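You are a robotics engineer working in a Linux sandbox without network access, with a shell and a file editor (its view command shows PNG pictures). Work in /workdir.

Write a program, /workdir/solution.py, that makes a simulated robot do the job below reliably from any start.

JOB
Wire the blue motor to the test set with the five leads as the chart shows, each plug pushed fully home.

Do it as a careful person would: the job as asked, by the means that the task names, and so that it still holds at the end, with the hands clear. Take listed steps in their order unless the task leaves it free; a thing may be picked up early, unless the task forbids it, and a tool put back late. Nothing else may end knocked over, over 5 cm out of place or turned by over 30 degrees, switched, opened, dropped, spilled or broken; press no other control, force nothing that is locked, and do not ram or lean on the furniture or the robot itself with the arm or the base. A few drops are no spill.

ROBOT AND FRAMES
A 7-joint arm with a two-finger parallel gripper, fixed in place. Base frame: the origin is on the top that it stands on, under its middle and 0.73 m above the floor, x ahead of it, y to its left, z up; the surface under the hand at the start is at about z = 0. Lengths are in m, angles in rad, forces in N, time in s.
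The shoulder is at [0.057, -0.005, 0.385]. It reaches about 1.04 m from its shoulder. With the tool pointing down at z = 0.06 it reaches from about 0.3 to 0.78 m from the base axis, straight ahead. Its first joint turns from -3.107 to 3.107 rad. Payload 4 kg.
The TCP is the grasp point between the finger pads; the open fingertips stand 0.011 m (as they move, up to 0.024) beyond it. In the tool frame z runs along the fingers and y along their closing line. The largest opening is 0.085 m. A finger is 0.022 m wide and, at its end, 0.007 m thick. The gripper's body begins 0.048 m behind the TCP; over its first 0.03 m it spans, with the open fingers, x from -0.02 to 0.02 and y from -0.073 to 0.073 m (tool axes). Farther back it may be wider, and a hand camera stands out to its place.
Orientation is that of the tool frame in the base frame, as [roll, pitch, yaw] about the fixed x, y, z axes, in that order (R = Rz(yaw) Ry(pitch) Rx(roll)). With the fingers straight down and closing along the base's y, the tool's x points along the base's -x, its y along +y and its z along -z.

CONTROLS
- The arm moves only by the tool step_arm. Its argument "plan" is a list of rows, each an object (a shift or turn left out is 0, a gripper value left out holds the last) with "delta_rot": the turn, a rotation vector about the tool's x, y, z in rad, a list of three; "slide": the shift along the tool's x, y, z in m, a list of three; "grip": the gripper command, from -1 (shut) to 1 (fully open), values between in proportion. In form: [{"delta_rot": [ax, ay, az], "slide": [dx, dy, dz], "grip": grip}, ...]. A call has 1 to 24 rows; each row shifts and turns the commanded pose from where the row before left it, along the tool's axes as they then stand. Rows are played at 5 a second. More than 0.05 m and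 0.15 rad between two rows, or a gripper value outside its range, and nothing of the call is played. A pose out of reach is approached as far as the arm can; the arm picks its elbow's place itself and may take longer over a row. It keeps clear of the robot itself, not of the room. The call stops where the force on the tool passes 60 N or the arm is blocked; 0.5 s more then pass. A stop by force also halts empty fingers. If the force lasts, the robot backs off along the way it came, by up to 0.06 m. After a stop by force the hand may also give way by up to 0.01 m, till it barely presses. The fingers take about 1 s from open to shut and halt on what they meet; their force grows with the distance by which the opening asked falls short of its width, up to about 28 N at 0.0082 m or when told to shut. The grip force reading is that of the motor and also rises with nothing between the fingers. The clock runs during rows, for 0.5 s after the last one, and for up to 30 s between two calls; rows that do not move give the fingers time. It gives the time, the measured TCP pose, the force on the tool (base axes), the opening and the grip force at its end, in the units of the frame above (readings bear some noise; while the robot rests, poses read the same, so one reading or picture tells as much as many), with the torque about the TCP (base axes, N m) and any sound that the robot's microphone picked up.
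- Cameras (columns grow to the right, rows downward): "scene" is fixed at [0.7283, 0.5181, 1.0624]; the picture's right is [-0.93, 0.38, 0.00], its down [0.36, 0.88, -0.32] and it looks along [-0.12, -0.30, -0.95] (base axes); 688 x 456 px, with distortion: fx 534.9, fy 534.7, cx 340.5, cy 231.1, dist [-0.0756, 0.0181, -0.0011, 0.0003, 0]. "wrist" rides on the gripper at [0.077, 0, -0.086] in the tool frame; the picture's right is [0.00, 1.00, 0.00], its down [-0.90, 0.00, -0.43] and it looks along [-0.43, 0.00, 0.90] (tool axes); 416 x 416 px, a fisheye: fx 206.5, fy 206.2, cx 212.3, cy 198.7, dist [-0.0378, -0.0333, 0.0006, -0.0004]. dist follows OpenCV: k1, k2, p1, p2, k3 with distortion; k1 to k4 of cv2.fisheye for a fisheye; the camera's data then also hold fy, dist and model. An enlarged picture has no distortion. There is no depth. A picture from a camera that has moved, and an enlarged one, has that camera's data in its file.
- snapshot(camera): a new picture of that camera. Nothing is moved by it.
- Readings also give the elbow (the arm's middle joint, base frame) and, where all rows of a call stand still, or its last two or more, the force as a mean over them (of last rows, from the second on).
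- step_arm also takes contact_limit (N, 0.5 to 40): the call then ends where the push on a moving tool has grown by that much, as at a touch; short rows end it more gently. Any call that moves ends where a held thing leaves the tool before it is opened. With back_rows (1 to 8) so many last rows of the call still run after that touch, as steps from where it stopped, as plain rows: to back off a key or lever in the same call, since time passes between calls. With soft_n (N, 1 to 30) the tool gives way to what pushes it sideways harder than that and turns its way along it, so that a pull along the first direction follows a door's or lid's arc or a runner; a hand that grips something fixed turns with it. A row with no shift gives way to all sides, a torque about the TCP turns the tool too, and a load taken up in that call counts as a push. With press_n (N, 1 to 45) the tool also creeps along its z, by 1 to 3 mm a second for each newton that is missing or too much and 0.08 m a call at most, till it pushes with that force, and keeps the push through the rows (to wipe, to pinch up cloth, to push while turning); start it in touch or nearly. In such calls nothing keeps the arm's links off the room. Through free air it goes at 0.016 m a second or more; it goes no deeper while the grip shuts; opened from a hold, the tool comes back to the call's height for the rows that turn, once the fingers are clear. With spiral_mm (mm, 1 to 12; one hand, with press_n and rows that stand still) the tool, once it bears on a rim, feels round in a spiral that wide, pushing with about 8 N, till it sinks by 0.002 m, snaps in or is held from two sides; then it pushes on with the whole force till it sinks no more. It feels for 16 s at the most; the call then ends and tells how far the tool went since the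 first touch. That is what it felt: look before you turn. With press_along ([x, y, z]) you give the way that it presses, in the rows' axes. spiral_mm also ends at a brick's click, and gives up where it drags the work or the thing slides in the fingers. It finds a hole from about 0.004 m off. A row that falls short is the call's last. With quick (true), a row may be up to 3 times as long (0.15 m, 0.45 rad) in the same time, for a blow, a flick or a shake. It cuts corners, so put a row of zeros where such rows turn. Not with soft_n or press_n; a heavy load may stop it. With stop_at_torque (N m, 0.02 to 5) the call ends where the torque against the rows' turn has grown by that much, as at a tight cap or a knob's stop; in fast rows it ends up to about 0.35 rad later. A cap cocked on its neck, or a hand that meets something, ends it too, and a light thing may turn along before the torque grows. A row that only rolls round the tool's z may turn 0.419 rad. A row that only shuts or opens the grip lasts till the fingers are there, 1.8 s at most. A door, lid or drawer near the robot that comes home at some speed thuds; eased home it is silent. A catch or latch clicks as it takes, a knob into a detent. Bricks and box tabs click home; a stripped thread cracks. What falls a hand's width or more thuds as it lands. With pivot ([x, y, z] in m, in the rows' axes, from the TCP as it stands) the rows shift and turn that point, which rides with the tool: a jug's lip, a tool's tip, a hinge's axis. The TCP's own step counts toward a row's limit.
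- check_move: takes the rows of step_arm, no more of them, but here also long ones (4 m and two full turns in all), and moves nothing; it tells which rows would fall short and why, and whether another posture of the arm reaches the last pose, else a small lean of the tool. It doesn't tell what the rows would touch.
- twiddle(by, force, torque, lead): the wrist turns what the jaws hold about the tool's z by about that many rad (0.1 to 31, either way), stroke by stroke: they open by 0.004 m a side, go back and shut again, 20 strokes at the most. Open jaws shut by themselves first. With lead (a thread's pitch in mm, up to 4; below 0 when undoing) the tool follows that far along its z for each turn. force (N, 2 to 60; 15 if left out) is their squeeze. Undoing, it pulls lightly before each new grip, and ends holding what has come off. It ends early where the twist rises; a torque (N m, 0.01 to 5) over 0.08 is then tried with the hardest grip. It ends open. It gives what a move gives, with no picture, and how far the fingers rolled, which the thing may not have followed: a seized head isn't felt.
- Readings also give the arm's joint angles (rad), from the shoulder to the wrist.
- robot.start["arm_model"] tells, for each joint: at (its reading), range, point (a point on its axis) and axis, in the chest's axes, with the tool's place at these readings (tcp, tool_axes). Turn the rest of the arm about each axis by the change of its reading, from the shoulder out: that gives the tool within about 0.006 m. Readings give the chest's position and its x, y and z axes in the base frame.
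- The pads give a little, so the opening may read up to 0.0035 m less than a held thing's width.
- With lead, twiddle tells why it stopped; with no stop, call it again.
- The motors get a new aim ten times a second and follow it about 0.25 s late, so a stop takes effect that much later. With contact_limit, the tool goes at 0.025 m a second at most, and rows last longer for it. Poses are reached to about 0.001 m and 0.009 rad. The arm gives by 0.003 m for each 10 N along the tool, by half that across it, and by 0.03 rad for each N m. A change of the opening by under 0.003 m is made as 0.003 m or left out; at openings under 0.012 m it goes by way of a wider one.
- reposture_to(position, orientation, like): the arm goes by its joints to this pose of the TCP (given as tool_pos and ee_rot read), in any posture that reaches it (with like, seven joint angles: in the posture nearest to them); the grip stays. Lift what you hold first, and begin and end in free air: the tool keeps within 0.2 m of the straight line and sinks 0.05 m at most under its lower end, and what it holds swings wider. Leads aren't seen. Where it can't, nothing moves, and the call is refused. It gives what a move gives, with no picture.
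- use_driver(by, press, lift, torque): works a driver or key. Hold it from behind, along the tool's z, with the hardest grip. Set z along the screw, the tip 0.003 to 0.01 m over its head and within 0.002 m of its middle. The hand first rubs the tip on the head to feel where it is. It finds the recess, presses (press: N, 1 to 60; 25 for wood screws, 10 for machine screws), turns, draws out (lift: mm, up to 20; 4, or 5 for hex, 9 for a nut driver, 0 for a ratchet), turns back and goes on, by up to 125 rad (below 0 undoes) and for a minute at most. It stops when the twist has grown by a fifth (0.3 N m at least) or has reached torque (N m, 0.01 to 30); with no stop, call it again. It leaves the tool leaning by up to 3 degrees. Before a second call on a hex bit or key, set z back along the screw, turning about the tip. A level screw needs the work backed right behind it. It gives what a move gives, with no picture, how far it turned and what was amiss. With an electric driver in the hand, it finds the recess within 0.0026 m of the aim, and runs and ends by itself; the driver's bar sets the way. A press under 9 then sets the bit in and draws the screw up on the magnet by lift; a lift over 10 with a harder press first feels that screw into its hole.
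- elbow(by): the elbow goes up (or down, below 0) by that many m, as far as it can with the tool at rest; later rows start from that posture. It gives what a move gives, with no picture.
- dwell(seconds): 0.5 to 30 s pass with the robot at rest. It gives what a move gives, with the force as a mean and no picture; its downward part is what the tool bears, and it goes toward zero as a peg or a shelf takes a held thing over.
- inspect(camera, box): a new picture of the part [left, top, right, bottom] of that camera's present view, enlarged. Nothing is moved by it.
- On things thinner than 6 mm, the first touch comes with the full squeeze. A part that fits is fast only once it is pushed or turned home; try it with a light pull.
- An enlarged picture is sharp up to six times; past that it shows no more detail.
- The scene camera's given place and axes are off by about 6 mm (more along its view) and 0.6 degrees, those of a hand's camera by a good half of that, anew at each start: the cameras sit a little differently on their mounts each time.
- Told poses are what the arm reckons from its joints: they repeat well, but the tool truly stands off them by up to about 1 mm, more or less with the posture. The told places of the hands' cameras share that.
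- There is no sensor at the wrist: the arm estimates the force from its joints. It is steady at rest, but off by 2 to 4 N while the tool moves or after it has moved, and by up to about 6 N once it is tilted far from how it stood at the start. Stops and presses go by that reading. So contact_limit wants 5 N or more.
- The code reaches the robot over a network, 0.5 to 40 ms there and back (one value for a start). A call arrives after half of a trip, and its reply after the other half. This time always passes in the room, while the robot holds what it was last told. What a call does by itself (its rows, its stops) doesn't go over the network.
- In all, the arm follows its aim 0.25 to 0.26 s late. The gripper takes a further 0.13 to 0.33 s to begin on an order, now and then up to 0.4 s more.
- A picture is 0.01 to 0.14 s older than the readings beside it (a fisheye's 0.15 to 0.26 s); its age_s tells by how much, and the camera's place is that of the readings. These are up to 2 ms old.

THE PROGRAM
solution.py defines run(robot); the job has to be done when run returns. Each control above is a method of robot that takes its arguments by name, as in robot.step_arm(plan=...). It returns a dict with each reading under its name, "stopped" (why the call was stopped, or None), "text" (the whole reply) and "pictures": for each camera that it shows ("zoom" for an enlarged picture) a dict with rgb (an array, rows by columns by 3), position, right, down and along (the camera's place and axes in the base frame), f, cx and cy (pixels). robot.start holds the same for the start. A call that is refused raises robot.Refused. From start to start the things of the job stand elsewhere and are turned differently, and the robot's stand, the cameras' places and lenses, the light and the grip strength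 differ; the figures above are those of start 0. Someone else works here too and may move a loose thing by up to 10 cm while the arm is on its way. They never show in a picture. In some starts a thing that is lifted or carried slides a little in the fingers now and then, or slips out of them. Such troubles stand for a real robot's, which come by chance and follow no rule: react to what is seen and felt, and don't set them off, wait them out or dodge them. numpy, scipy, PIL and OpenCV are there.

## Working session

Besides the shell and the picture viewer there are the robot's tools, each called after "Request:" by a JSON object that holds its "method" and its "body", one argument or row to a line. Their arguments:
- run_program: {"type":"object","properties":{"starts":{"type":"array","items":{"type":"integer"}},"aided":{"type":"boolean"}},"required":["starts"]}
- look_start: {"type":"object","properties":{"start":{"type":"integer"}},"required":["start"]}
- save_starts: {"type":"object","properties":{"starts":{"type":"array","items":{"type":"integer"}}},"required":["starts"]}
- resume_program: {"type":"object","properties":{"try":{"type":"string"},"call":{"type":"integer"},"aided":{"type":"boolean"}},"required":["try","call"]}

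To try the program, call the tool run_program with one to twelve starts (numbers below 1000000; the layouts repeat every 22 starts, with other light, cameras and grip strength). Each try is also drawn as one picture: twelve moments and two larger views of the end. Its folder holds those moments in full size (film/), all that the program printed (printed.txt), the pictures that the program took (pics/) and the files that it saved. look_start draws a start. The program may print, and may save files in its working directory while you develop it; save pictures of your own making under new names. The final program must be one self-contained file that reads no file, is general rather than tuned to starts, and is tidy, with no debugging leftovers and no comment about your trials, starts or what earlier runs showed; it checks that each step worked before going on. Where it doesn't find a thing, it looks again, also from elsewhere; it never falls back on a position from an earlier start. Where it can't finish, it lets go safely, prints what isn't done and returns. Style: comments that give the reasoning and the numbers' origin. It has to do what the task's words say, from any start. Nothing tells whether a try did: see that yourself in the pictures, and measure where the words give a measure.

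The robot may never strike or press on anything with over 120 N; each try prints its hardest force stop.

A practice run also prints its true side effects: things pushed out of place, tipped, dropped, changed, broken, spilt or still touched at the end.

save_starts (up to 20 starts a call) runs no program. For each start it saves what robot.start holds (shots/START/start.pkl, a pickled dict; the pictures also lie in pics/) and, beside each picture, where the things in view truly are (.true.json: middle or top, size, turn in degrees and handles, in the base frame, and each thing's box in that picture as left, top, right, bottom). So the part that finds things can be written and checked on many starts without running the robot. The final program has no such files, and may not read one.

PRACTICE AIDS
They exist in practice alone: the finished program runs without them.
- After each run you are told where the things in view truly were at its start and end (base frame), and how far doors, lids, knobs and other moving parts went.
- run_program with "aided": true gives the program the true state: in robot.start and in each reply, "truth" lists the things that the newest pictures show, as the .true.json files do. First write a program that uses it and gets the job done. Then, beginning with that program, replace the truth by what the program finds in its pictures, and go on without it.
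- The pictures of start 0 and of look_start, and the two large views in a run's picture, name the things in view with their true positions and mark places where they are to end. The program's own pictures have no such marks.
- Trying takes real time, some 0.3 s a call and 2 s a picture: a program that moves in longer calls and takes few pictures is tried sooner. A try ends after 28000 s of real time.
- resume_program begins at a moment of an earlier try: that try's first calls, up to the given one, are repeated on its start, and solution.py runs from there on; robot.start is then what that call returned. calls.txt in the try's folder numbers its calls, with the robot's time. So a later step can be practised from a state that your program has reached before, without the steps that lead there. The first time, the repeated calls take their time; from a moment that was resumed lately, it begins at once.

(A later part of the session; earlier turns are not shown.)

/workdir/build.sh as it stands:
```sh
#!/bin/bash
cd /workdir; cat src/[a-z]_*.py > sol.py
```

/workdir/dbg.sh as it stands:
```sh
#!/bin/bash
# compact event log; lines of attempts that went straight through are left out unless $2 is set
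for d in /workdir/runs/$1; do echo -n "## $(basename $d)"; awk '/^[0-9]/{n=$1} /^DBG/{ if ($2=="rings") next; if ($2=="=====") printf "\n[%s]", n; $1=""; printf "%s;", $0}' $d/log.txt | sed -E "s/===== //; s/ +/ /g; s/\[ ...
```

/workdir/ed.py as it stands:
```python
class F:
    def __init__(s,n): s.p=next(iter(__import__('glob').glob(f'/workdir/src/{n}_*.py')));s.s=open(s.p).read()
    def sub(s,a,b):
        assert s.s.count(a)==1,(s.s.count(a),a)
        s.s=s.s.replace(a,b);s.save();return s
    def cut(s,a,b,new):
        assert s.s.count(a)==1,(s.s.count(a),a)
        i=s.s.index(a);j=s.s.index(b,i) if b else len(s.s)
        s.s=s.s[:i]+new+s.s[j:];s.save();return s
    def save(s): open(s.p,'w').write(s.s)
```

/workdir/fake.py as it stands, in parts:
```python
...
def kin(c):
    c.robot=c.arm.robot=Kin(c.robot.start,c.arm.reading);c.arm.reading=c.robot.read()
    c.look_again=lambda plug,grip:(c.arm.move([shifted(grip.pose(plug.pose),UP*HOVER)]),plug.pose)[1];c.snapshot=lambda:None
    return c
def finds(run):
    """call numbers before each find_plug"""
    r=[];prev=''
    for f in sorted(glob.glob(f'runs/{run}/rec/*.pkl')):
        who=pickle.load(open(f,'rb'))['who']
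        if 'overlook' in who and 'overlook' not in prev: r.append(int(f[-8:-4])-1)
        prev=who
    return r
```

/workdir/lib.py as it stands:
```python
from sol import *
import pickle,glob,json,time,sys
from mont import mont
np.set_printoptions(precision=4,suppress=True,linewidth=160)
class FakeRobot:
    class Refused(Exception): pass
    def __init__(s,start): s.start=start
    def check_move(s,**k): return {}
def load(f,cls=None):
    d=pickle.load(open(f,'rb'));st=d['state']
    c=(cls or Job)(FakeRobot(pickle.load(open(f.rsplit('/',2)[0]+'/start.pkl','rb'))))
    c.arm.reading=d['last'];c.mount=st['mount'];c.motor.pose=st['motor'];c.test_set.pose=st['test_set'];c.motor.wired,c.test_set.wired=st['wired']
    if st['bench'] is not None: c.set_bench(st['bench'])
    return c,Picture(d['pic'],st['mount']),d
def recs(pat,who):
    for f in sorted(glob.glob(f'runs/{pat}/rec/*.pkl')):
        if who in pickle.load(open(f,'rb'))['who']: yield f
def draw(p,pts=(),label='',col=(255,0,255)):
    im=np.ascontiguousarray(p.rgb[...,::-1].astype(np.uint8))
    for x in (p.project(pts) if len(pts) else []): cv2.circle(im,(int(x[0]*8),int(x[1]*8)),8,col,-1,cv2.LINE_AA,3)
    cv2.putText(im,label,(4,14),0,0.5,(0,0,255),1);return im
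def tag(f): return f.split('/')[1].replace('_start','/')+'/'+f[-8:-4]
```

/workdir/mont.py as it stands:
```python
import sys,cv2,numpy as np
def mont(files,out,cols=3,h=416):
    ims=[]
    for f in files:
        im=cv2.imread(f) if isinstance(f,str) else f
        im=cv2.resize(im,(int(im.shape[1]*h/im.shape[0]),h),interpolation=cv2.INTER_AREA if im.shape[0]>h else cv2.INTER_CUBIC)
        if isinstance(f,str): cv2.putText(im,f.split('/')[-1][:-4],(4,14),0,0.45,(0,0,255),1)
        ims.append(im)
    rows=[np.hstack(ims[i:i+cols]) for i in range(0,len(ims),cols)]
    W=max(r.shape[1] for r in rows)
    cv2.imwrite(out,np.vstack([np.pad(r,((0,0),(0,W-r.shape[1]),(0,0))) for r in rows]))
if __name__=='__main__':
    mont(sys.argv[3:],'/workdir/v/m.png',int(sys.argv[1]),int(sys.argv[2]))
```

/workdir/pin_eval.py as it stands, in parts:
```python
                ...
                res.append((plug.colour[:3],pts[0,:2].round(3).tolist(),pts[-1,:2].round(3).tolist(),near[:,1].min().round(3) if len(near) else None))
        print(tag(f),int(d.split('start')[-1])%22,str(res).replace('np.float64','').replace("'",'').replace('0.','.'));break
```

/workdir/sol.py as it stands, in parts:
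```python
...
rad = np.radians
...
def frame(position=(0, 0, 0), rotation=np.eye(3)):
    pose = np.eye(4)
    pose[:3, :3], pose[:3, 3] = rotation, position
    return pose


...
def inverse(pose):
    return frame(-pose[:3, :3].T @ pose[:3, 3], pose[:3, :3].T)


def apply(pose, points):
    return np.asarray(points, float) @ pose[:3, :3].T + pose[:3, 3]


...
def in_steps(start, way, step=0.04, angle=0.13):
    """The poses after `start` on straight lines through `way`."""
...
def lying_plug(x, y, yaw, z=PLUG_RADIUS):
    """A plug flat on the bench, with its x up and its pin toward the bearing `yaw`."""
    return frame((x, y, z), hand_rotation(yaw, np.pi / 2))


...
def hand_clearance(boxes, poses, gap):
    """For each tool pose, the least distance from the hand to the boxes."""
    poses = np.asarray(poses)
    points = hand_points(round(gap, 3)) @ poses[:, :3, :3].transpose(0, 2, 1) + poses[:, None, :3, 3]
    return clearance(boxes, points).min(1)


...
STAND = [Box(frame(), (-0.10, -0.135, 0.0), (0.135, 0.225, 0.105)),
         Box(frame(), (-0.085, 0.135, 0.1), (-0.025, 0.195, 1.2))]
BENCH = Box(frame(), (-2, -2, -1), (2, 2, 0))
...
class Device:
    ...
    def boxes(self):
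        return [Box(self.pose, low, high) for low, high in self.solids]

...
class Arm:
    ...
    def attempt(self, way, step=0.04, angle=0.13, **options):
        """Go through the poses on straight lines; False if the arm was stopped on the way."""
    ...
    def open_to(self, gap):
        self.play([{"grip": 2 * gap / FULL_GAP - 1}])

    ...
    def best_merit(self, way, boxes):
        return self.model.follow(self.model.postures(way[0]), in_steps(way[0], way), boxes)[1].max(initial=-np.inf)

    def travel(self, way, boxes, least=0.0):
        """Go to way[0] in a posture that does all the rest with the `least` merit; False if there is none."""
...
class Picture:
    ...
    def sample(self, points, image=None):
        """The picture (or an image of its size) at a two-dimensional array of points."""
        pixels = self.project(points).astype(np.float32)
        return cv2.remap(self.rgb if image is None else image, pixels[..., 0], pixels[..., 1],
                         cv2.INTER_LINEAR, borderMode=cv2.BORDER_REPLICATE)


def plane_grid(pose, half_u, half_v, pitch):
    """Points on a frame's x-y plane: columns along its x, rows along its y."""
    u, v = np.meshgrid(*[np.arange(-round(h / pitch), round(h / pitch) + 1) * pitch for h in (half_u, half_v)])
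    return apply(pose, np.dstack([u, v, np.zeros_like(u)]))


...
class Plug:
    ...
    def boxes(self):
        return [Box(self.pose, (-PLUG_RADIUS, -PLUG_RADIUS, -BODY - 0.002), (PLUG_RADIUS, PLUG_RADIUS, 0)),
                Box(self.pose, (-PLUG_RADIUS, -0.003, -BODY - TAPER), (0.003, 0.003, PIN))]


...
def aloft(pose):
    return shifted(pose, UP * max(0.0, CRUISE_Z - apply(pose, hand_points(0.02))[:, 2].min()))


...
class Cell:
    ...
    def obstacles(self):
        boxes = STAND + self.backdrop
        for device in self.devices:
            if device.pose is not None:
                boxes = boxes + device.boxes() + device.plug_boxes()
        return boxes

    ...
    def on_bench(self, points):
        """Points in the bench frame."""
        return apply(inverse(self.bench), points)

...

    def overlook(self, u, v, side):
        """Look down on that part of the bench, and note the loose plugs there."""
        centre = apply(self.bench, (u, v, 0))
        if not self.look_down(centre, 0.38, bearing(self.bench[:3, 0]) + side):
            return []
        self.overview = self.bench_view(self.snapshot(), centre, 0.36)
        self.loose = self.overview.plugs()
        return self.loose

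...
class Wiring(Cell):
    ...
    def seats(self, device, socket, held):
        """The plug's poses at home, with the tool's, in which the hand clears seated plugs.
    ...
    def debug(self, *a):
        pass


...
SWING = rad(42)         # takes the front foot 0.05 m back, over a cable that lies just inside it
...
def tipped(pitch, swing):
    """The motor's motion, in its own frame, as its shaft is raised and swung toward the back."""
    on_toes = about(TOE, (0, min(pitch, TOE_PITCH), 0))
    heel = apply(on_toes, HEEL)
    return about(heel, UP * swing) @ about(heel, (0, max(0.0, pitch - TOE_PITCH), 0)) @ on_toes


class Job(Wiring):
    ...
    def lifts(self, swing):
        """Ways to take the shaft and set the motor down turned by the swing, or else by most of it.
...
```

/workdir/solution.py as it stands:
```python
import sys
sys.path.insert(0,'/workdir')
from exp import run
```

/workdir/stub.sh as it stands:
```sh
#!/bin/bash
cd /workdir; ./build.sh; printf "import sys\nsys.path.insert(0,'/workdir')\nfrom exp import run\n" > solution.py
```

View /workdir/v/m.png

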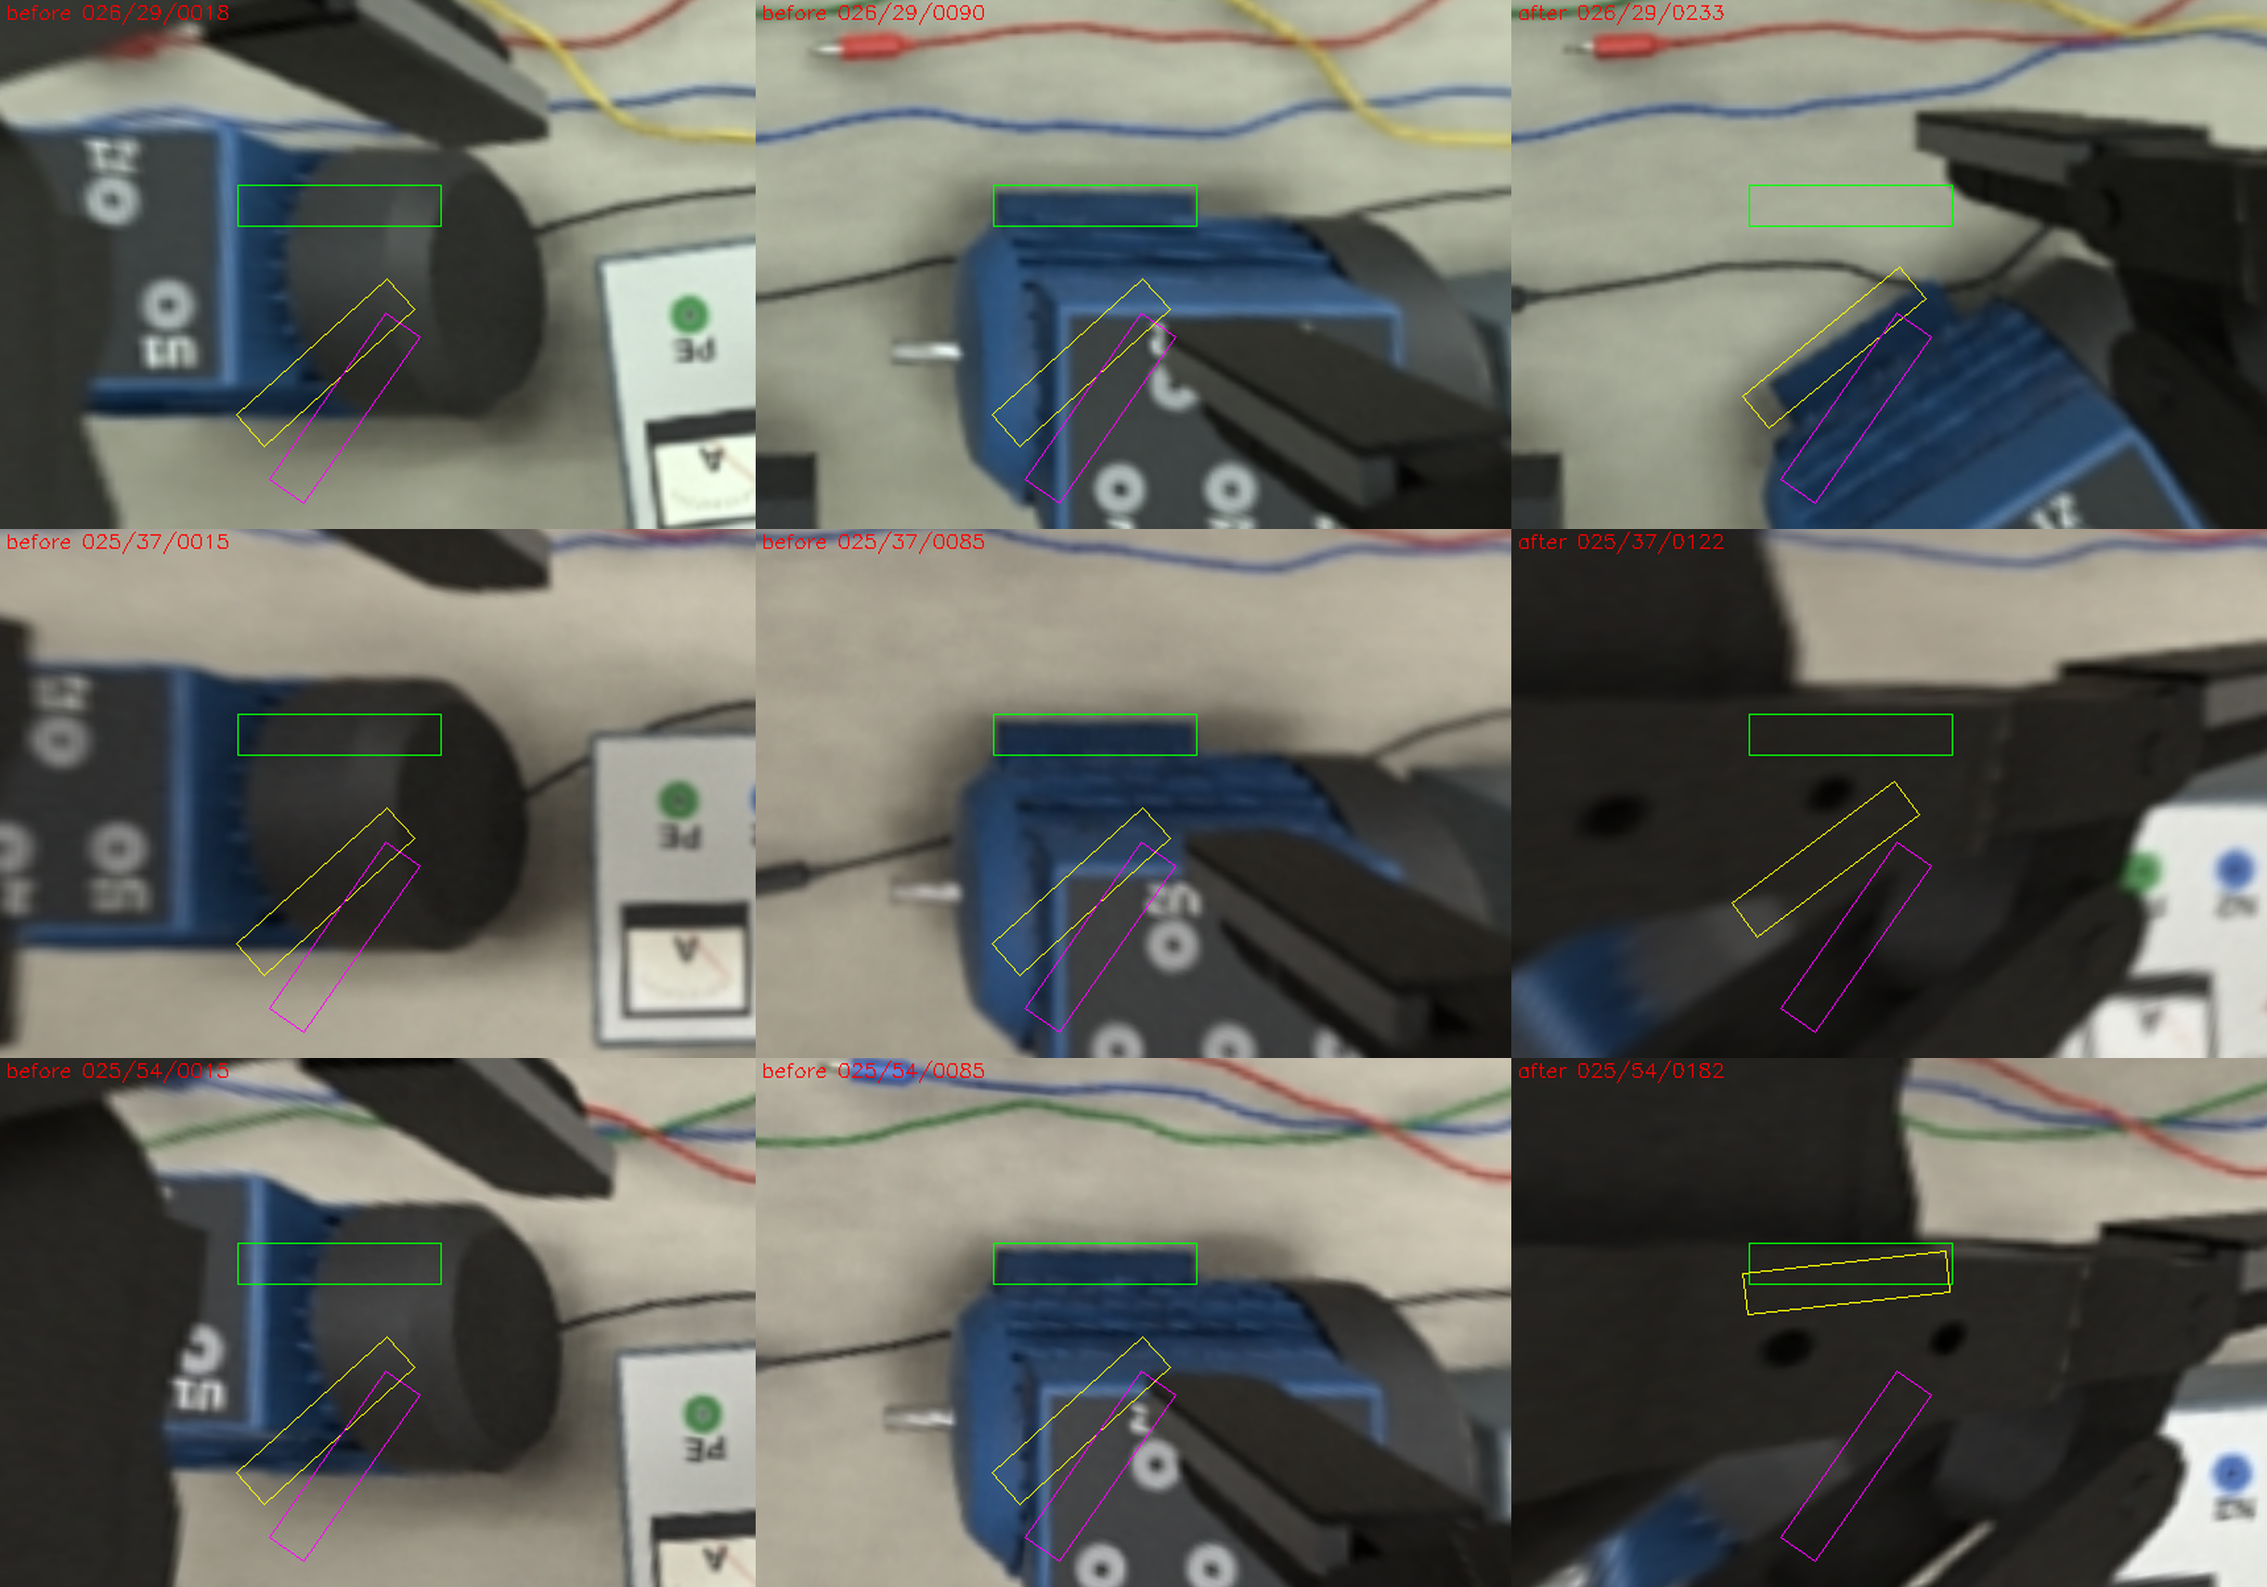

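```bash
cd /workdir && grep -h swing_motor runs/026_start29/log.txt runs/025_start29/log.txt | grep -v open_to | cut -c1-100 | grep step; cat > t.py <<'E'
from lib import *
f=next(recs('026_start29','pinned'));c,p,d=load(f)
w,t=next(c.lifts(SWING));print(np.array([x[:3,3] for x in w]).round(4))
E
python t.py; grep -E 'DBG (up|swing|down)' runs/024_start29/log.txt | head -20
```

```text
96 step t 128.9 p [0.1694, 0.2956, 0.0885] F [0.9, 0.4, 0.8] gap 0.0284 q [1.3, 1.2, 0.1, 1.4, 0.0, 
97 step t 131.0 p [0.1625, 0.2656, 0.0644] F [-0.4, -0.1, 0.2] gap 0.0284 q [1.3, 1.2, 0.1, 1.5, 0.0
99 step t 138.0 p [0.1861, 0.2108, 0.1038] F [-7.5, -2.3, -18.0] gap 0.0108 q [1.2, 1.1, -0.0, 1.7, 
100 step t 143.4 p [0.1922, 0.1532, 0.0704] F [2.0, 4.8, 14.3] gap 0.0103 q [1.5, 1.1, 0.1, 2.0, 0.4
102 step t 146.9 p [0.1809, 0.18, 0.0844] F [1.2, -1.2, -0.1] gap 0.0284 q [1.5, 1.1, 0.1, 1.9, 0.4,
128 step t 183.4 p [0.1825, 0.184, 0.09] F [0.1, -0.7, 0.0] gap 0.0284 q [1.4, 1.1, -0.1, 1.9, 0.4, 
129 step t 185.6 p [0.1927, 0.1536, 0.0663] F [1.3, -0.1, 0.4] gap 0.0284 q [1.4, 1.1, -0.0, 2.0, 0.
131 step t 192.6 p [0.2137, 0.1389, 0.0938] F [-7.8, -5.2, -19.1] gap 0.0108 q [1.3, 1.1, -0.1, 2.0,
132 step t 194.7 p [0.2046, 0.1333, 0.0707] F [-4.6, 2.1, 8.3] gap 0.0108 q [1.4, 1.1, -0.0, 2.1, 0.
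134 step t 198.1 p [0.1932, 0.1598, 0.0882] F [2.3, -0.3, -0.4] gap 0.0284 q [1.4, 1.0, -0.1, 2.1, 0
96 step t 125.4 p [0.1738, 0.3002, 0.0922] F [0.4, -0.3, 0.2] gap 0.0284 q [1.3, 1.2, 0.1, 1.4, -0.0
97 step t 127.8 p [0.1645, 0.2696, 0.0688] F [0.5, 0.6, 1.0] gap 0.0284 q [1.3, 1.2, 0.1, 1.5, -0.0,
99 step t 134.7 p [0.191, 0.2167, 0.1117] F [-9.6, -2.3, -15.8] gap 0.0117 q [1.2, 1.1, -0.0, 1.6, 0
100 step t 140.0 p [0.1949, 0.1496, 0.074] F [-3.4, 1.4, 6.8] gap 0.0108 q [1.4, 1.1, 0.1, 2.0, 0.4,
101 step t 141.0 p [0.1946, 0.1487, 0.0732] F [4.3, 5.8, 22.1] gap 0.0108 q [1.5, 1.1, 0.1, 2.0, 0.4
103 step t 144.1 p [0.1832, 0.1772, 0.0901] F [1.8, -1.2, -1.0] gap 0.0284 q [1.5, 1.0, 0.0, 2.0, 0.
[[0.1704 0.2963 0.2792]
 [0.1704 0.2963 0.0887]
 [0.1627 0.2655 0.0644]
 [0.1694 0.2653 0.0847]
 [0.1844 0.2649 0.1157]
 [0.1849 0.2375 0.1156]
 [0.1893 0.2104 0.1156]
 [0.1977 0.1843 0.1155]
 [0.2098 0.1597 0.1154]
 [0.1971 0.1517 0.0844]
 [0.1913 0.1483 0.0641]
 [0.1807 0.1782 0.0884]]
```

```bash
cd /workdir && python - <<'E'
from ed import F
f=F('f')
f.cut("LIFT_PITCH = rad(14.5)","\n\ndef about","""LIFT_PITCH = rad(16)    # the feet clear a cable by 0.005 m
SWING = rad(48)         # takes all of the front foot behind the line of the motor's axis, or nearly
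""")
f.cut("            stages = [(TOE_PITCH, 0)","    def swing_motor",'''            pitches = [0, TOE_PITCH / 2, *np.linspace(TOE_PITCH, LIFT_PITCH, 3)]
            stages = [*((pitch, 0) for pitch in pitches), *((LIFT_PITCH, turned) for turned in np.linspace(0, part * swing, 4)),
                      *((pitch, part * swing) for pitch in pitches[-2::-1])]
            way = [self.motor.pose @ tipped(*stage) @ grip for stage in stages]
            way = [aloft(way[0] @ OFF_SHAFT), way[0] @ OFF_SHAFT, *way, way[-1] @ OFF_SHAFT]
            if hand_clearance(others, in_steps(way[0], way, step=0.015), 0.013).min() > room:
                yield way, part * swing

''')
f.sub("TOE_PITCH = rad(5.4)\n","OFF_SHAFT = frame((0, 0, -0.028))\nTOE_PITCH = rad(5.4)\n")
f.cut("            poses = in_steps(grip, way, step=0.005, angle=0.03)",'            self.debug("set down"','''            # The arm sags by 0.012 m under the load, so each stage is aimed from where the last ended.
            for pose in way + way[-1:]:
                if arm.gap > 0.008:     # the shaft is 0.012 m thick
                    arm.attempt([pose], step=0.005, angle=0.03)
                    self.debug("stage", np.round((arm.pose[:3, 3] - pose[:3, 3]) * 1000).astype(int), np.round(arm.force).astype(int), arm.gap, arm.reading["stopped"] or "")
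''')
f.sub("arm.attempt([arm.pose @ BACK_OFF], step=0.01)","arm.attempt([arm.pose @ OFF_SHAFT], step=0.01)")
E
./stub.sh; cat > t.py <<'E'
from fake import *
for run in ('026_start29','026_start54','026_start37'):
    f=next(recs(run,'pinned'));c,p,d=load(f);kin(c);c.arm.open_to(.028)
    others = STAND + c.backdrop + c.test_set.boxes()+[BENCH]
    for sw in (SWING,-SWING):
      for way,t in c.lifts(sw):
        ps=in_steps(way[0],way,step=.015)
        cl=[hand_clearance([b],ps,.013).min() for b in others];ok=c.arm.travel(way,c.obstacles()+[BENCH])
        print(run,round(np.degrees(t)),np.round(np.array(cl)*1000).astype(int),round(c.arm.best_merit(way,c.obstacles()+[BENCH]),2),ok)
        if ok: break
      c.motor.pose=c.motor.pose@tipped(0,t)
      if sw>0:
        held=inverse(FINE_GRIPS[0].pose(lying_plug(0,0,0)))@lying_plug(0,0,0)
        print([round(np.degrees(l)) for l,s in c.seats(c.motor,'U2',held)],[round(np.degrees(l)) for l,s in c.seats(c.test_set,'N1',held)])
E
python t.py
```

```text
026_start29 34 [  1  88 107 241 179  38] 0.61 True
[-90, -75, -105, -60, -120, -45] [-90, -75, -105, -60, -120, -45]
026_start29 -48 [ -1  87 104 238 171  33] 0.92 True
026_start54 48 [ 50 194  28 186 166  33] 0.55 True
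[-90, -75, -105, -60, -120, -45] [-90, -75, -105, -60, -120, -45]
026_start54 -48 [ 50 194  28 186 166  33] 0.33 True
026_start37 48 [ 53 201  47 177 174  33] 0.28 True
[-90, -75, -105, -60, -45] [-90, -75, -105, -60, -120, -45]
026_start37 -48 [ 53 201  48 177 174  33] -inf False
026_start37 -48 [ 60 206  50 180 175  37] -inf False
026_start37 -43 [ 52 201  48 177 174  33] -inf False
026_start37 -43 [ 54 206  50 180 175  37] -inf False
026_start37 -38 [ 49 201  48 177 174  33] -inf False
026_start37 -38 [ 50 206  50 180 175  37] -inf False
026_start37 -34 [ 47 201  48 177 174  33] -inf False
026_start37 -34 [ 49 204  50 180 175  37] -inf False
```

```bash
cd /workdir && cat > t.py <<'E'
from fake import *
import sol
for run in ('026_start29','026_start54','026_start37'):
    f=next(recs(run,'pinned'));c,p,d=load(f);kin(c);c.arm.open_to(.028);M=c.motor.pose
    hc=sol.hand_clearance
    for sw in (40,44,48,52):
      r=[]
      for sg in (1,-1):
        c.motor.pose=M@tipped(0,rad(sw)*(sg<0))
        sol.hand_clearance=lambda *a:np.ones(1);ws=list(itertools.islice(c.lifts(sg*rad(sw)),2));sol.hand_clearance=hc
        for way,t in ws:
          ps=in_steps(way[0],way,step=.015)
          r.append((round(1000*hc(STAND+c.backdrop,ps,.013).min()),round(c.arm.best_merit(way,c.obstacles()+[BENCH]),2),round(c.arm.best_merit(way[1:],c.obstacles()+[BENCH]),2)))
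      print(run[-2:],sw,str(r).replace('np.float64',''))
E
python t.py
```

```text
29 40 [(-5, (0.53), (0.54)), (-3, (0.63), (0.63)), (-5, (0.73), (0.73)), (-3, (0.83), (0.83))]
29 44 [(-6, (0.55), (0.55)), (-7, (0.64), (0.64)), (-6, (0.6), (0.6)), (-7, (0.72), (0.72))]
29 48 [(-3, (0.51), (0.51)), (-4, (0.64), (0.64)), (-3, (0.51), (0.51)), (-4, (0.64), (0.64))]
29 52 [(-1, (0.45), (0.45)), (0, (0.59), (0.59)), (-1, (0.45), (0.45)), (0, (0.59), (0.59))]
54 40 [(43, (0.54), (0.54)), (51, (0.63), (0.63)), (43, (0.71), (0.89)), (51, (0.7), (0.83))]
54 44 [(42, (0.55), (0.55)), (44, (0.64), (0.64)), (42, (0.53), (0.74)), (44, (0.51), (0.67))]
54 48 [(28, (0.55), (0.55)), (31, (0.51), (0.52)), (28, (0.33), (0.58)), (31, (0.32), (0.52))]
54 52 [(15, (0.41), (0.43)), (18, (0.35), (0.37)), (15, (-inf), (0.43)), (18, (-inf), (0.36))]
37 40 [(48, (0.54), (0.54)), (55, (0.52), (0.53)), (48, (0.37), (0.6)), (55, (0.36), (0.53))]
37 44 [(50, (0.44), (0.45)), (58, (0.37), (0.38)), (50, (0.18), (0.45)), (58, (0.17), (0.38))]
37 48 [(47, (0.28), (0.29)), (50, (0.22), (0.22)), (48, (-inf), (0.29)), (50, (-inf), (0.22))]
37 52 [(35, (-inf), (-inf)), (38, (-inf), (-inf)), (35, (-inf), (-inf)), (38, (-inf), (-inf))]
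```

```bash
cd /workdir && python - <<'E'
from ed import F
f=F('f')
f.sub("""        # The stand's box is 0.005 m too large, and that is kept in hand for the way back.
        room = 0.0 if swing > 0 else -0.005
""","""        # The stand's box is 0.008 m too large; some of that is kept in hand for the way back.
        room = -0.005 if swing > 0 else -0.008
""")
f.sub("*way, way[-1] @ OFF_SHAFT]","*way, way[-1] @ OFF_SHAFT, aloft(way[-1] @ OFF_SHAFT)]")
f.sub("(_, before, grip, *way, _), turned = lift","(_, before, grip, *way, _, _), turned = lift")
E
./stub.sh; cat > t.py <<'E'
from fake import *
for run in ('026_start29','026_start54','026_start37'):
    f=next(recs(run,'pinned'));c,p,d=load(f);kin(c);c.arm.open_to(.028);sw=SWING
    for _ in (1,-1):
      for way,t in c.lifts(sw):
        ok=c.arm.travel(way,c.obstacles()+[BENCH])
        if ok: break
      print(run,round(np.degrees(t)),round(c.arm.best_merit(way,c.obstacles()+[BENCH]),2),ok)
      c.motor.pose=c.motor.pose@tipped(0,t);sw=-t
E
python t.py; grep -B1 -A3 "was blocked" runs/026_start29/log.txt | cut -c1-230 | head -8
```

```text
026_start29 48 0.51 True
026_start29 -48 0.51 True
026_start54 48 0.32 True
026_start54 -48 0.33 True
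026_start37 43 0.21 True
026_start37 -43 0.21 True
171 step t 242.2 p [0.6667, 0.326, 0.0243] F [1.1, -1.6, 4.9] gap 0.0128 q [0.5, 1.3, 0.1, 0.7, -0.1, 1.1, 0.2] aside/pick_up/shut_on/open_to/play 
172 step t 244.9 p [0.6431, 0.3247, 0.1794] F [-5.7, -1.4, -3.4] gap 0.0132 q [0.5, 1.1, 0.1, 0.7, -0.1, 1.4, 0.2] take_aside/carry/move/attempt/play ['stopped in row 8: the arm was blocked; the commanded pose is now the measured 
DBG TROUBLE the arm stopped: stopped in row 8: the arm was blocked; the commanded pose is now the measured one
173 step t 249.9 p [0.6412, 0.3198, 0.1889] F [-5.8, -2.5, -5.0] gap 0.0132 q [0.5, 1.2, 0.1, 0.5, -0.1, 1.6, 0.2] ad/trouble_in/recover/attempt/play ['stopped in row 20: the arm was blocked; the commanded pose is now the measured
174 step t 252.1 p [0.6397, 0.3196, 0.1876] F [-0.2, -0.6, -0.6] gap 0.022 q [0.5, 1.2, 0.1, 0.5, -0.1, 1.6, 0.2] ble_in/recover/let_go/open_to/play ['heard: thud']
175 step t 253.2 p [0.6454, 0.3191, 0.2231] F [0.7, -0.3, -1.0] gap 0.022 q [0.5, 1.2, 0.1, 0.4, -0.1, 1.7, 0.2] ble_in/recover/let_go/attempt/play 
176 step t 254.2 p [0.6452, 0.319, 0.2754] F [-1.0, -0.4, 0.1] gap 0.022 q [0.5, 1.2, 0.1, 0.2, -0.1, 1.9, 0.2] ouble_in/recover/rise/attempt/play 
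```

Request:
{"method": "run_program", "body": {
  "starts": [29,54,37],
  "aided": true
}}

```text
start 29: the program ran to its end; ended at 601 s after 433 calls; force stops 0; side effects: none; picture: runs/027_start29/film.png
truly, at the start (base frame, m): red test lead middle [0.451, 0.414, 0.002]; red plug middle [0.757, 0.432, 0.006], turned 85.0 degrees; red plug middle [0.145, 0.396, 0.006], turned 67.0 degrees; black test lead middle [0.365, 0.294, 0.002]; black plug middle [0.673, 0.325, 0.006], turned 67.0 degrees; yellow test lead middle [0.486, 0.382, 0.005]; yellow plug middle [0.783, 0.37, 0.006], turned 85.0 degrees; yellow plug middle [0.203, 0.464, 0.006], turned -108.0 degrees; blue test lead middle [0.315, 0.355, 0.002]; blue plug middle [0.624, 0.361, 0.006], turned 51.0 degrees; blue plug middle [0.005, 0.348, 0.006], turned 77.0 degrees; green test lead middle [0.343, 0.432, 0.002]; green plug middle [0.652, 0.449, 0.006], turned 77.0 degrees; green plug middle [0.035, 0.414, 0.006], turned 84.0 degrees; wiring chart middle [0.686, -0.011, 0.133], turned -176.0 degrees; motor test set middle [0.55, 0.208, 0.035], turned -174.0 degrees
truly, at the end (base frame, m): red test lead middle [0.451, 0.414, 0.002]; red plug middle [0.757, 0.432, 0.006], turned 85.0 degrees; red plug middle [0.145, 0.396, 0.006], turned 66.0 degrees; black test lead middle [0.37, 0.258, 0.033]; black plug middle [0.586, 0.25, 0.081], turned -173.0 degrees; yellow test lead middle [0.482, 0.366, 0.005]; yellow plug middle [0.766, 0.262, 0.006], turned 55.0 degrees; yellow plug middle [0.197, 0.47, 0.006], turned -162.0 degrees; blue test lead middle [0.315, 0.355, 0.002]; blue plug middle [0.624, 0.358, 0.006], turned 46.0 degrees; blue plug middle [0.005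, 0.348, 0.006], turned 74.0 degrees; green test lead middle [0.343, 0.432, 0.002]; green plug middle [0.652, 0.449, 0.006], turned 80.0 degrees; green plug middle [0.035, 0.414, 0.006], turned 83.0 degrees; motor test set middle [0.55, 0.208, 0.035], turned -174.0 degrees; wiring chart middle [0.686, -0.011, 0.133], turned -176.0 degrees

start 54: the program ran to its end; ended at 624 s after 415 calls; force stops 0; side effects: none; picture: runs/027_start54/film.png
truly, at the start (base frame, m): red test lead middle [0.62, 0.329, 0.004]; red plug middle [0.927, 0.304, 0.006], turned 81.0 degrees; red plug middle [0.315, 0.371, 0.006], turned 69.0 degrees; black test lead middle [0.481, 0.227, 0.002]; black plug middle [0.786, 0.277, 0.006], turned 70.0 degrees; black plug middle [0.175, 0.176, 0.006], turned 80.0 degrees; yellow test lead middle [0.491, 0.432, 0.002]; yellow plug middle [0.801, 0.436, 0.006], turned 63.0 degrees; yellow plug middle [0.182, 0.428, 0.006], turned 58.0 degrees; blue test lead middle [0.552, 0.35, 0.002]; blue plug middle [0.858, 0.371, 0.006], turned -87.0 degrees; blue plug middle [0.244, 0.338, 0.006], turned 66.0 degrees; green test lead middle [0.451, 0.333, 0.004]; green plug middle [0.754, 0.386, 0.007], turned -169.0 degrees; green plug middle [0.146, 0.29, 0.006], turned 96.0 degrees; blue motor middle [0.376, 0.194, 0.069], turned -175.0 degrees
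truly, at the end (base frame, m): red test lead middle [0.621, 0.34, 0.004]; red plug middle [0.927, 0.304, 0.006], turned -94.0 degrees; red plug middle [0.313, 0.369, 0.006], turned 76.0 degrees; black test lead middle [0.556, 0.276, 0.124]; black plug middle [0.361, 0.208, 0.149], turned 53.0 degrees; black plug middle [0.697, 0.196, 0.081], turned -80.0 degrees; yellow test lead middle [0.491, 0.433, 0.002]; yellow plug middle [0.801, 0.436, 0.007], turned 96.0 degrees; yellow plug middle [0.182, 0.428, 0.006], turned -33.0 degrees; blue test lead middle [0.554, 0.343, 0.002]; blue plug middle [0.862, 0.358, 0.006], turned 44.0 degrees; blue plug middle [0.244, 0.338, 0.006], turned 76.0 degrees; green test lead middle [0.451, 0.333, 0.003]; green plug middle [0.75, 0.4, 0.006], turned -61.0 degrees; green plug middle [0.145, 0.29, 0.006], turned 93.0 degrees; blue motor middle [0.383, 0.192, 0.069], turned -171.0 degrees

start 37: the program ran to its end; ended at 504 s after 358 calls; force stops 0; side effects: none; picture: runs/027_start37/film.png
truly, at the start (base frame, m): red test lead middle [0.605, 0.305, 0.002]; red plug middle [0.914, 0.29, 0.006], turned 55.0 degrees; red plug middle [0.295, 0.32, 0.006], turned 44.0 degrees; black test lead middle [0.512, 0.173, 0.002]; black plug middle [0.813, 0.231, 0.006], turned 92.0 degrees; black plug middle [0.212, 0.106, 0.006], turned 102.0 degrees; yellow test lead middle [0.498, 0.389, 0.002]; yellow plug middle [0.808, 0.39, 0.006], turned 63.0 degrees; yellow plug middle [0.189, 0.388, 0.006], turned 58.0 degrees; blue test lead middle [0.448, 0.287, 0.002]; blue plug middle [0.755, 0.262, 0.006], turned -30.0 degrees; blue plug middle [0.139, 0.288, 0.006], turned 78.0 degrees; green test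 lead middle [0.489, 0.344, 0.002]; green plug middle [0.798, 0.344, 0.006], turned 77.0 degrees; green plug middle [0.179, 0.343, 0.006], turned 78.0 degrees; blue motor middle [0.384, 0.135, 0.069], turned -178.0 degrees
truly, at the end (base frame, m): red test lead middle [0.605, 0.305, 0.002]; red plug middle [0.914, 0.29, 0.006], turned 6.0 degrees; red plug middle [0.295, 0.32, 0.006], turned 40.0 degrees; black test lead middle [0.484, 0.162, 0.087]; black plug middle [0.708, 0.156, 0.081], turned 93.0 degrees; black plug middle [0.365, 0.051, 0.149], turned -38.0 degrees; yellow test lead middle [0.498, 0.389, 0.002]; yellow plug middle [0.808, 0.39, 0.006], turned 63.0 degrees; yellow plug middle [0.189, 0.388, 0.006], turned 58.0 degrees; blue test lead middle [0.448, 0.287, 0.002]; blue plug middle [0.755, 0.262, 0.006], turned -38.0 degrees; blue plug middle [0.139, 0.288, 0.006], turned 73.0 degrees; green test lead middle [0.489, 0.344, 0.002]; green plug middle [0.798, 0.344, 0.006], turned 77.0 degrees; green plug middle [0.179, 0.343, 0.006], turned 78.0 degrees; blue motor middle [0.391, 0.061, 0.069], turned -115.0 degrees
```

```bash
cd /workdir && ./dbg.sh '027_*' all | sed 's/ stage//g'
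```

```text
## 027_start29
[90] turn 48.0 [.2661 .2567 .1378]; lift 48.0 56.0; [-3 -2 -4] [-7 -5 -4] .0108; [-2 -1 -2] [-13 -7 -8] .0108; [-1 3 -4] [-15 -2 -17] .0112; [2 2 0] [-11 0 -18] .0108; [1 0 0] [-9 3 -17] .0108; [-1 2 -3] [-7 2 -17] .0108; [-1 2 -4] [-5 -2 -17] .0108; [-5 5 -6] [-2 -4 -21] .0117; [-5 2 -10] [0 -3 -19] .0117 stopped in row 4: the arm was blocked; [-2 4 2] [-5 4 -12] .0112; [0 1 1] [-5 4 -12] .0112; [2 2 8] [-4 12 9] .0103; [2 1 7] [-1 12 12] .0103; set down [-1.2,12.2,12.1] .0103;
[130] turn -.0 [.3032 .1773 .1391];
[132] black set; !! there is no way to get at the black plug;
[147] black motor; rake -.0002 [-.5,-.25];
[172] black motor; rough[-.51,-.2]; !! the fingers didnt get the lead alone;
[215] black motor; !! the arm stopped: stopped in row 5: the held thing left the tool;
[249] black motor; rough[-.51,-.26]; slip -3.4; slip -.5; !! the arm stopped: stopped in row 8: the held thing left the tool;
[293] black motor; !! there is no way to get at the black plug;
[329] black set; rough[.12,-.19]; !! the arm stopped: stopped in row 8: the arm was blocked;
[354] black set; rough[.1,-.14]; !! the arm fell short;
[384] black set; rough[.1,-.14]; slip -7.8; slip .9; over 2.5 5.7; hop 5.3; push T -12.3;
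[433] black motor;
[433] END 1 t 601.1 real 429;## 027_start37
[85] turn 48.0 [.3834 .1358 .1379]; lift 43.0 55.0; [-2 -2 -4] [-5 -9 -6] .0108; [-2 -1 -4] [-10 -10 -16] .0113; [-1 2 -3] [-13 -3 -18] .0115; [1 1 1] [-9 -6 -16] .0113; [0 1 0] [-8 -4 -16] .0115; [1 -2 1] [-8 -5 -17] .0113; [0 0 0] [-9 -8 -16] .0113; [2 0 0] [-6 -11 -18] .0113; [0 0 0] [-5 -10 -18] .0113; [1 2 3] [-6 -5 -12] .0108; [0 1 0] [-6 -3 -10] .0108; [2 3 7] [-3 5 8] .0103; [2 2 6] [-1 9 20] .0103; set down [-1.1,8.9,20.4] .0103;
[125] turn 4.0 [.4161 .0655 .139 ];
[127] black set; rough[.15,-.18]; slip .8; over 5.1 5.7; hop 1.0; hop 1.1; hop 4.7; push T -15.2;
[186] black motor; rough[-.47,-.31]; slip 9.4; slip -1.0; !! the arm stopped: stopped in row 8: the held thing left the tool;
[234] black motor; rough[-.47,-.31]; slip 2.9; !! the sockets of the motor are not where they were;
[291] black motor; over 1.6 6.0; hop 6.4; push T -16.6;
[351] turn -63.0 [.3893 .0606 .1382]; !! the motors shaft is out of reach;
[354] turn -63.0 [.3893 .0606 .1382]; !! the motors shaft is out of reach;
[356] turn -63.0 [.3893 .0606 .1382]; !! the motors shaft is out of reach;
[358] END 2 t 504.3 real 392;## 027_start54
[85] turn 48.0 [.3769 .1942 .1378]; lift 48.0 56.0; [-3 -2 -4] [-6 -8 -2] .0108; [-3 -1 -4] [-11 -13 -11] .0112; [-1 5 -4] [-15 -3 -22] .0112; [2 0 0] [-12 -3 -17] .0108; [2 0 0] [-6 -2 -19] .0108; [0 1 0] [-7 -2 -20] .0115; [1 -1 1] [-5 -3 -20] .0112; [-5 0 -2] [-12 -9 -14] .0115; [2 -1 5] [-13 -9 -9] .0108; [-2 0 1] [-18 -7 -5] .0108; [-2 -1 2] [-26 -8 0] .0108; [-1 0 7] [-28 -8 18] .0104; [0 0 6] [-33 -8 36] .0108; set down [-32.6,-8.0,36.4] .0108;
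[125] turn 1.0 [.4151 .1211 .1378];
[127] black set; rough[.15,-.19]; !! the fingers didnt get the lead alone;
[149] black set; !! there is no way to get at the black plug;
[163] black motor; noroute [(1,0,75,18)]; rough[-.48,-.29]; slip 1.7; over -.5 7.2; hop 5.8; push T -18.4;
[219] black set; !! there is no way to get at the black plug; afresh; drawn T [.9,-1.3,-2.3] .0128;
[260] black motor; noroute [(1,0,17,88)]; rough[-.3,-.09]; slip .8; over .0 7.8; hop 5.7; push T -18.3;
[316] black set; rough[.02,-.11]; slip 2.7; over .4 6.6; hop 5.4; push T -19.8;
[372] turn -48.0 [.4152 .1213 .138 ]; lift -48.0 56.0; [0 -3 -4] [4 -6 -4] .0108; [0 -2 -3] [4 -9 -12] .0108; [-13 3 -14] [-5 -14 -21] .0124; [3 3 2] [-4 -9 -20] .0108; [0 2 -2] [-1 -7 -20] .0108; [-1 3 -5] [-5 -5 -20] .0112; [0 5 -8] [-6 -6 -21] .0112; [-3 3 -18] [-7 -6 -21] .0115 stopped in row 10: the arm was blocked; [2 3 8] [2 0 -2] .0 stopped in row 3: the held thing left the tool; the commanded pose is now the measured one; set down [2.2,-.5,-1.9] .0;
[413] turn -4.0 [.3833 .1929 .1376];
[415] END 2 t 624.1 real 480;
```

```bash
cd /workdir && cat > t.py <<'E'
from lib import *
ims=[]
def view(f,M0,swings,lab):
    c,p,d=load(f);T=M0@frame((0,0,-.136))
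    g=plane_grid(T@frame((0.02,0.0,0)),.2,.14,.0009)[::-1]
    im=np.ascontiguousarray(p.sample(g)[...,::-1].astype(np.uint8))
    px=lambda q:(int((q[0]-.02+.2)/.0009),int((.14-q[1])/.0009))
    for s,col in zip(swings,[(0,255,0),(0,255,255),(255,0,255),(255,255,0)]):
        A=tipped(0,rad(s)) if s is not None else inverse(M0)@c.motor.pose
        pts=apply(A,[(-.054,.04,-.138),(-.054,.062,-.138),(.054,.062,-.138),(.054,.04,-.138)])
        cv2.polylines(im,[np.array([px(q) for q in pts])],True,col,1)
    cv2.putText(im,lab+' '+tag(f),(4,14),0,.5,(0,0,255),1);ims.append(im)
for run in ('027_start29','027_start37','027_start54'):
    f=next(recs(run,'pinned'));M0=load(f)[0].motor.pose
    fs=[f for f in sorted(glob.glob(f'runs/{run}/rec/*.pkl'))]
    who={f:pickle.load(open(f,'rb'))['who'] for f in fs}
    a=[x for x in fs if 'find_again/locate' in who[x]]
    b=[x for x in fs if x>f and 'overlook' in who[x] and load(x)[0].on_bench(load(x)[1].pose[:3,3])[0]<-.2]
    view(a[0],M0,(0,48),'');view(b[0],M0,(0,None),'');view(b[1],M0,(0,None),'')
mont(ims,'v/m.png',3,444)
E
python t.py
```

```text
(no output)
```

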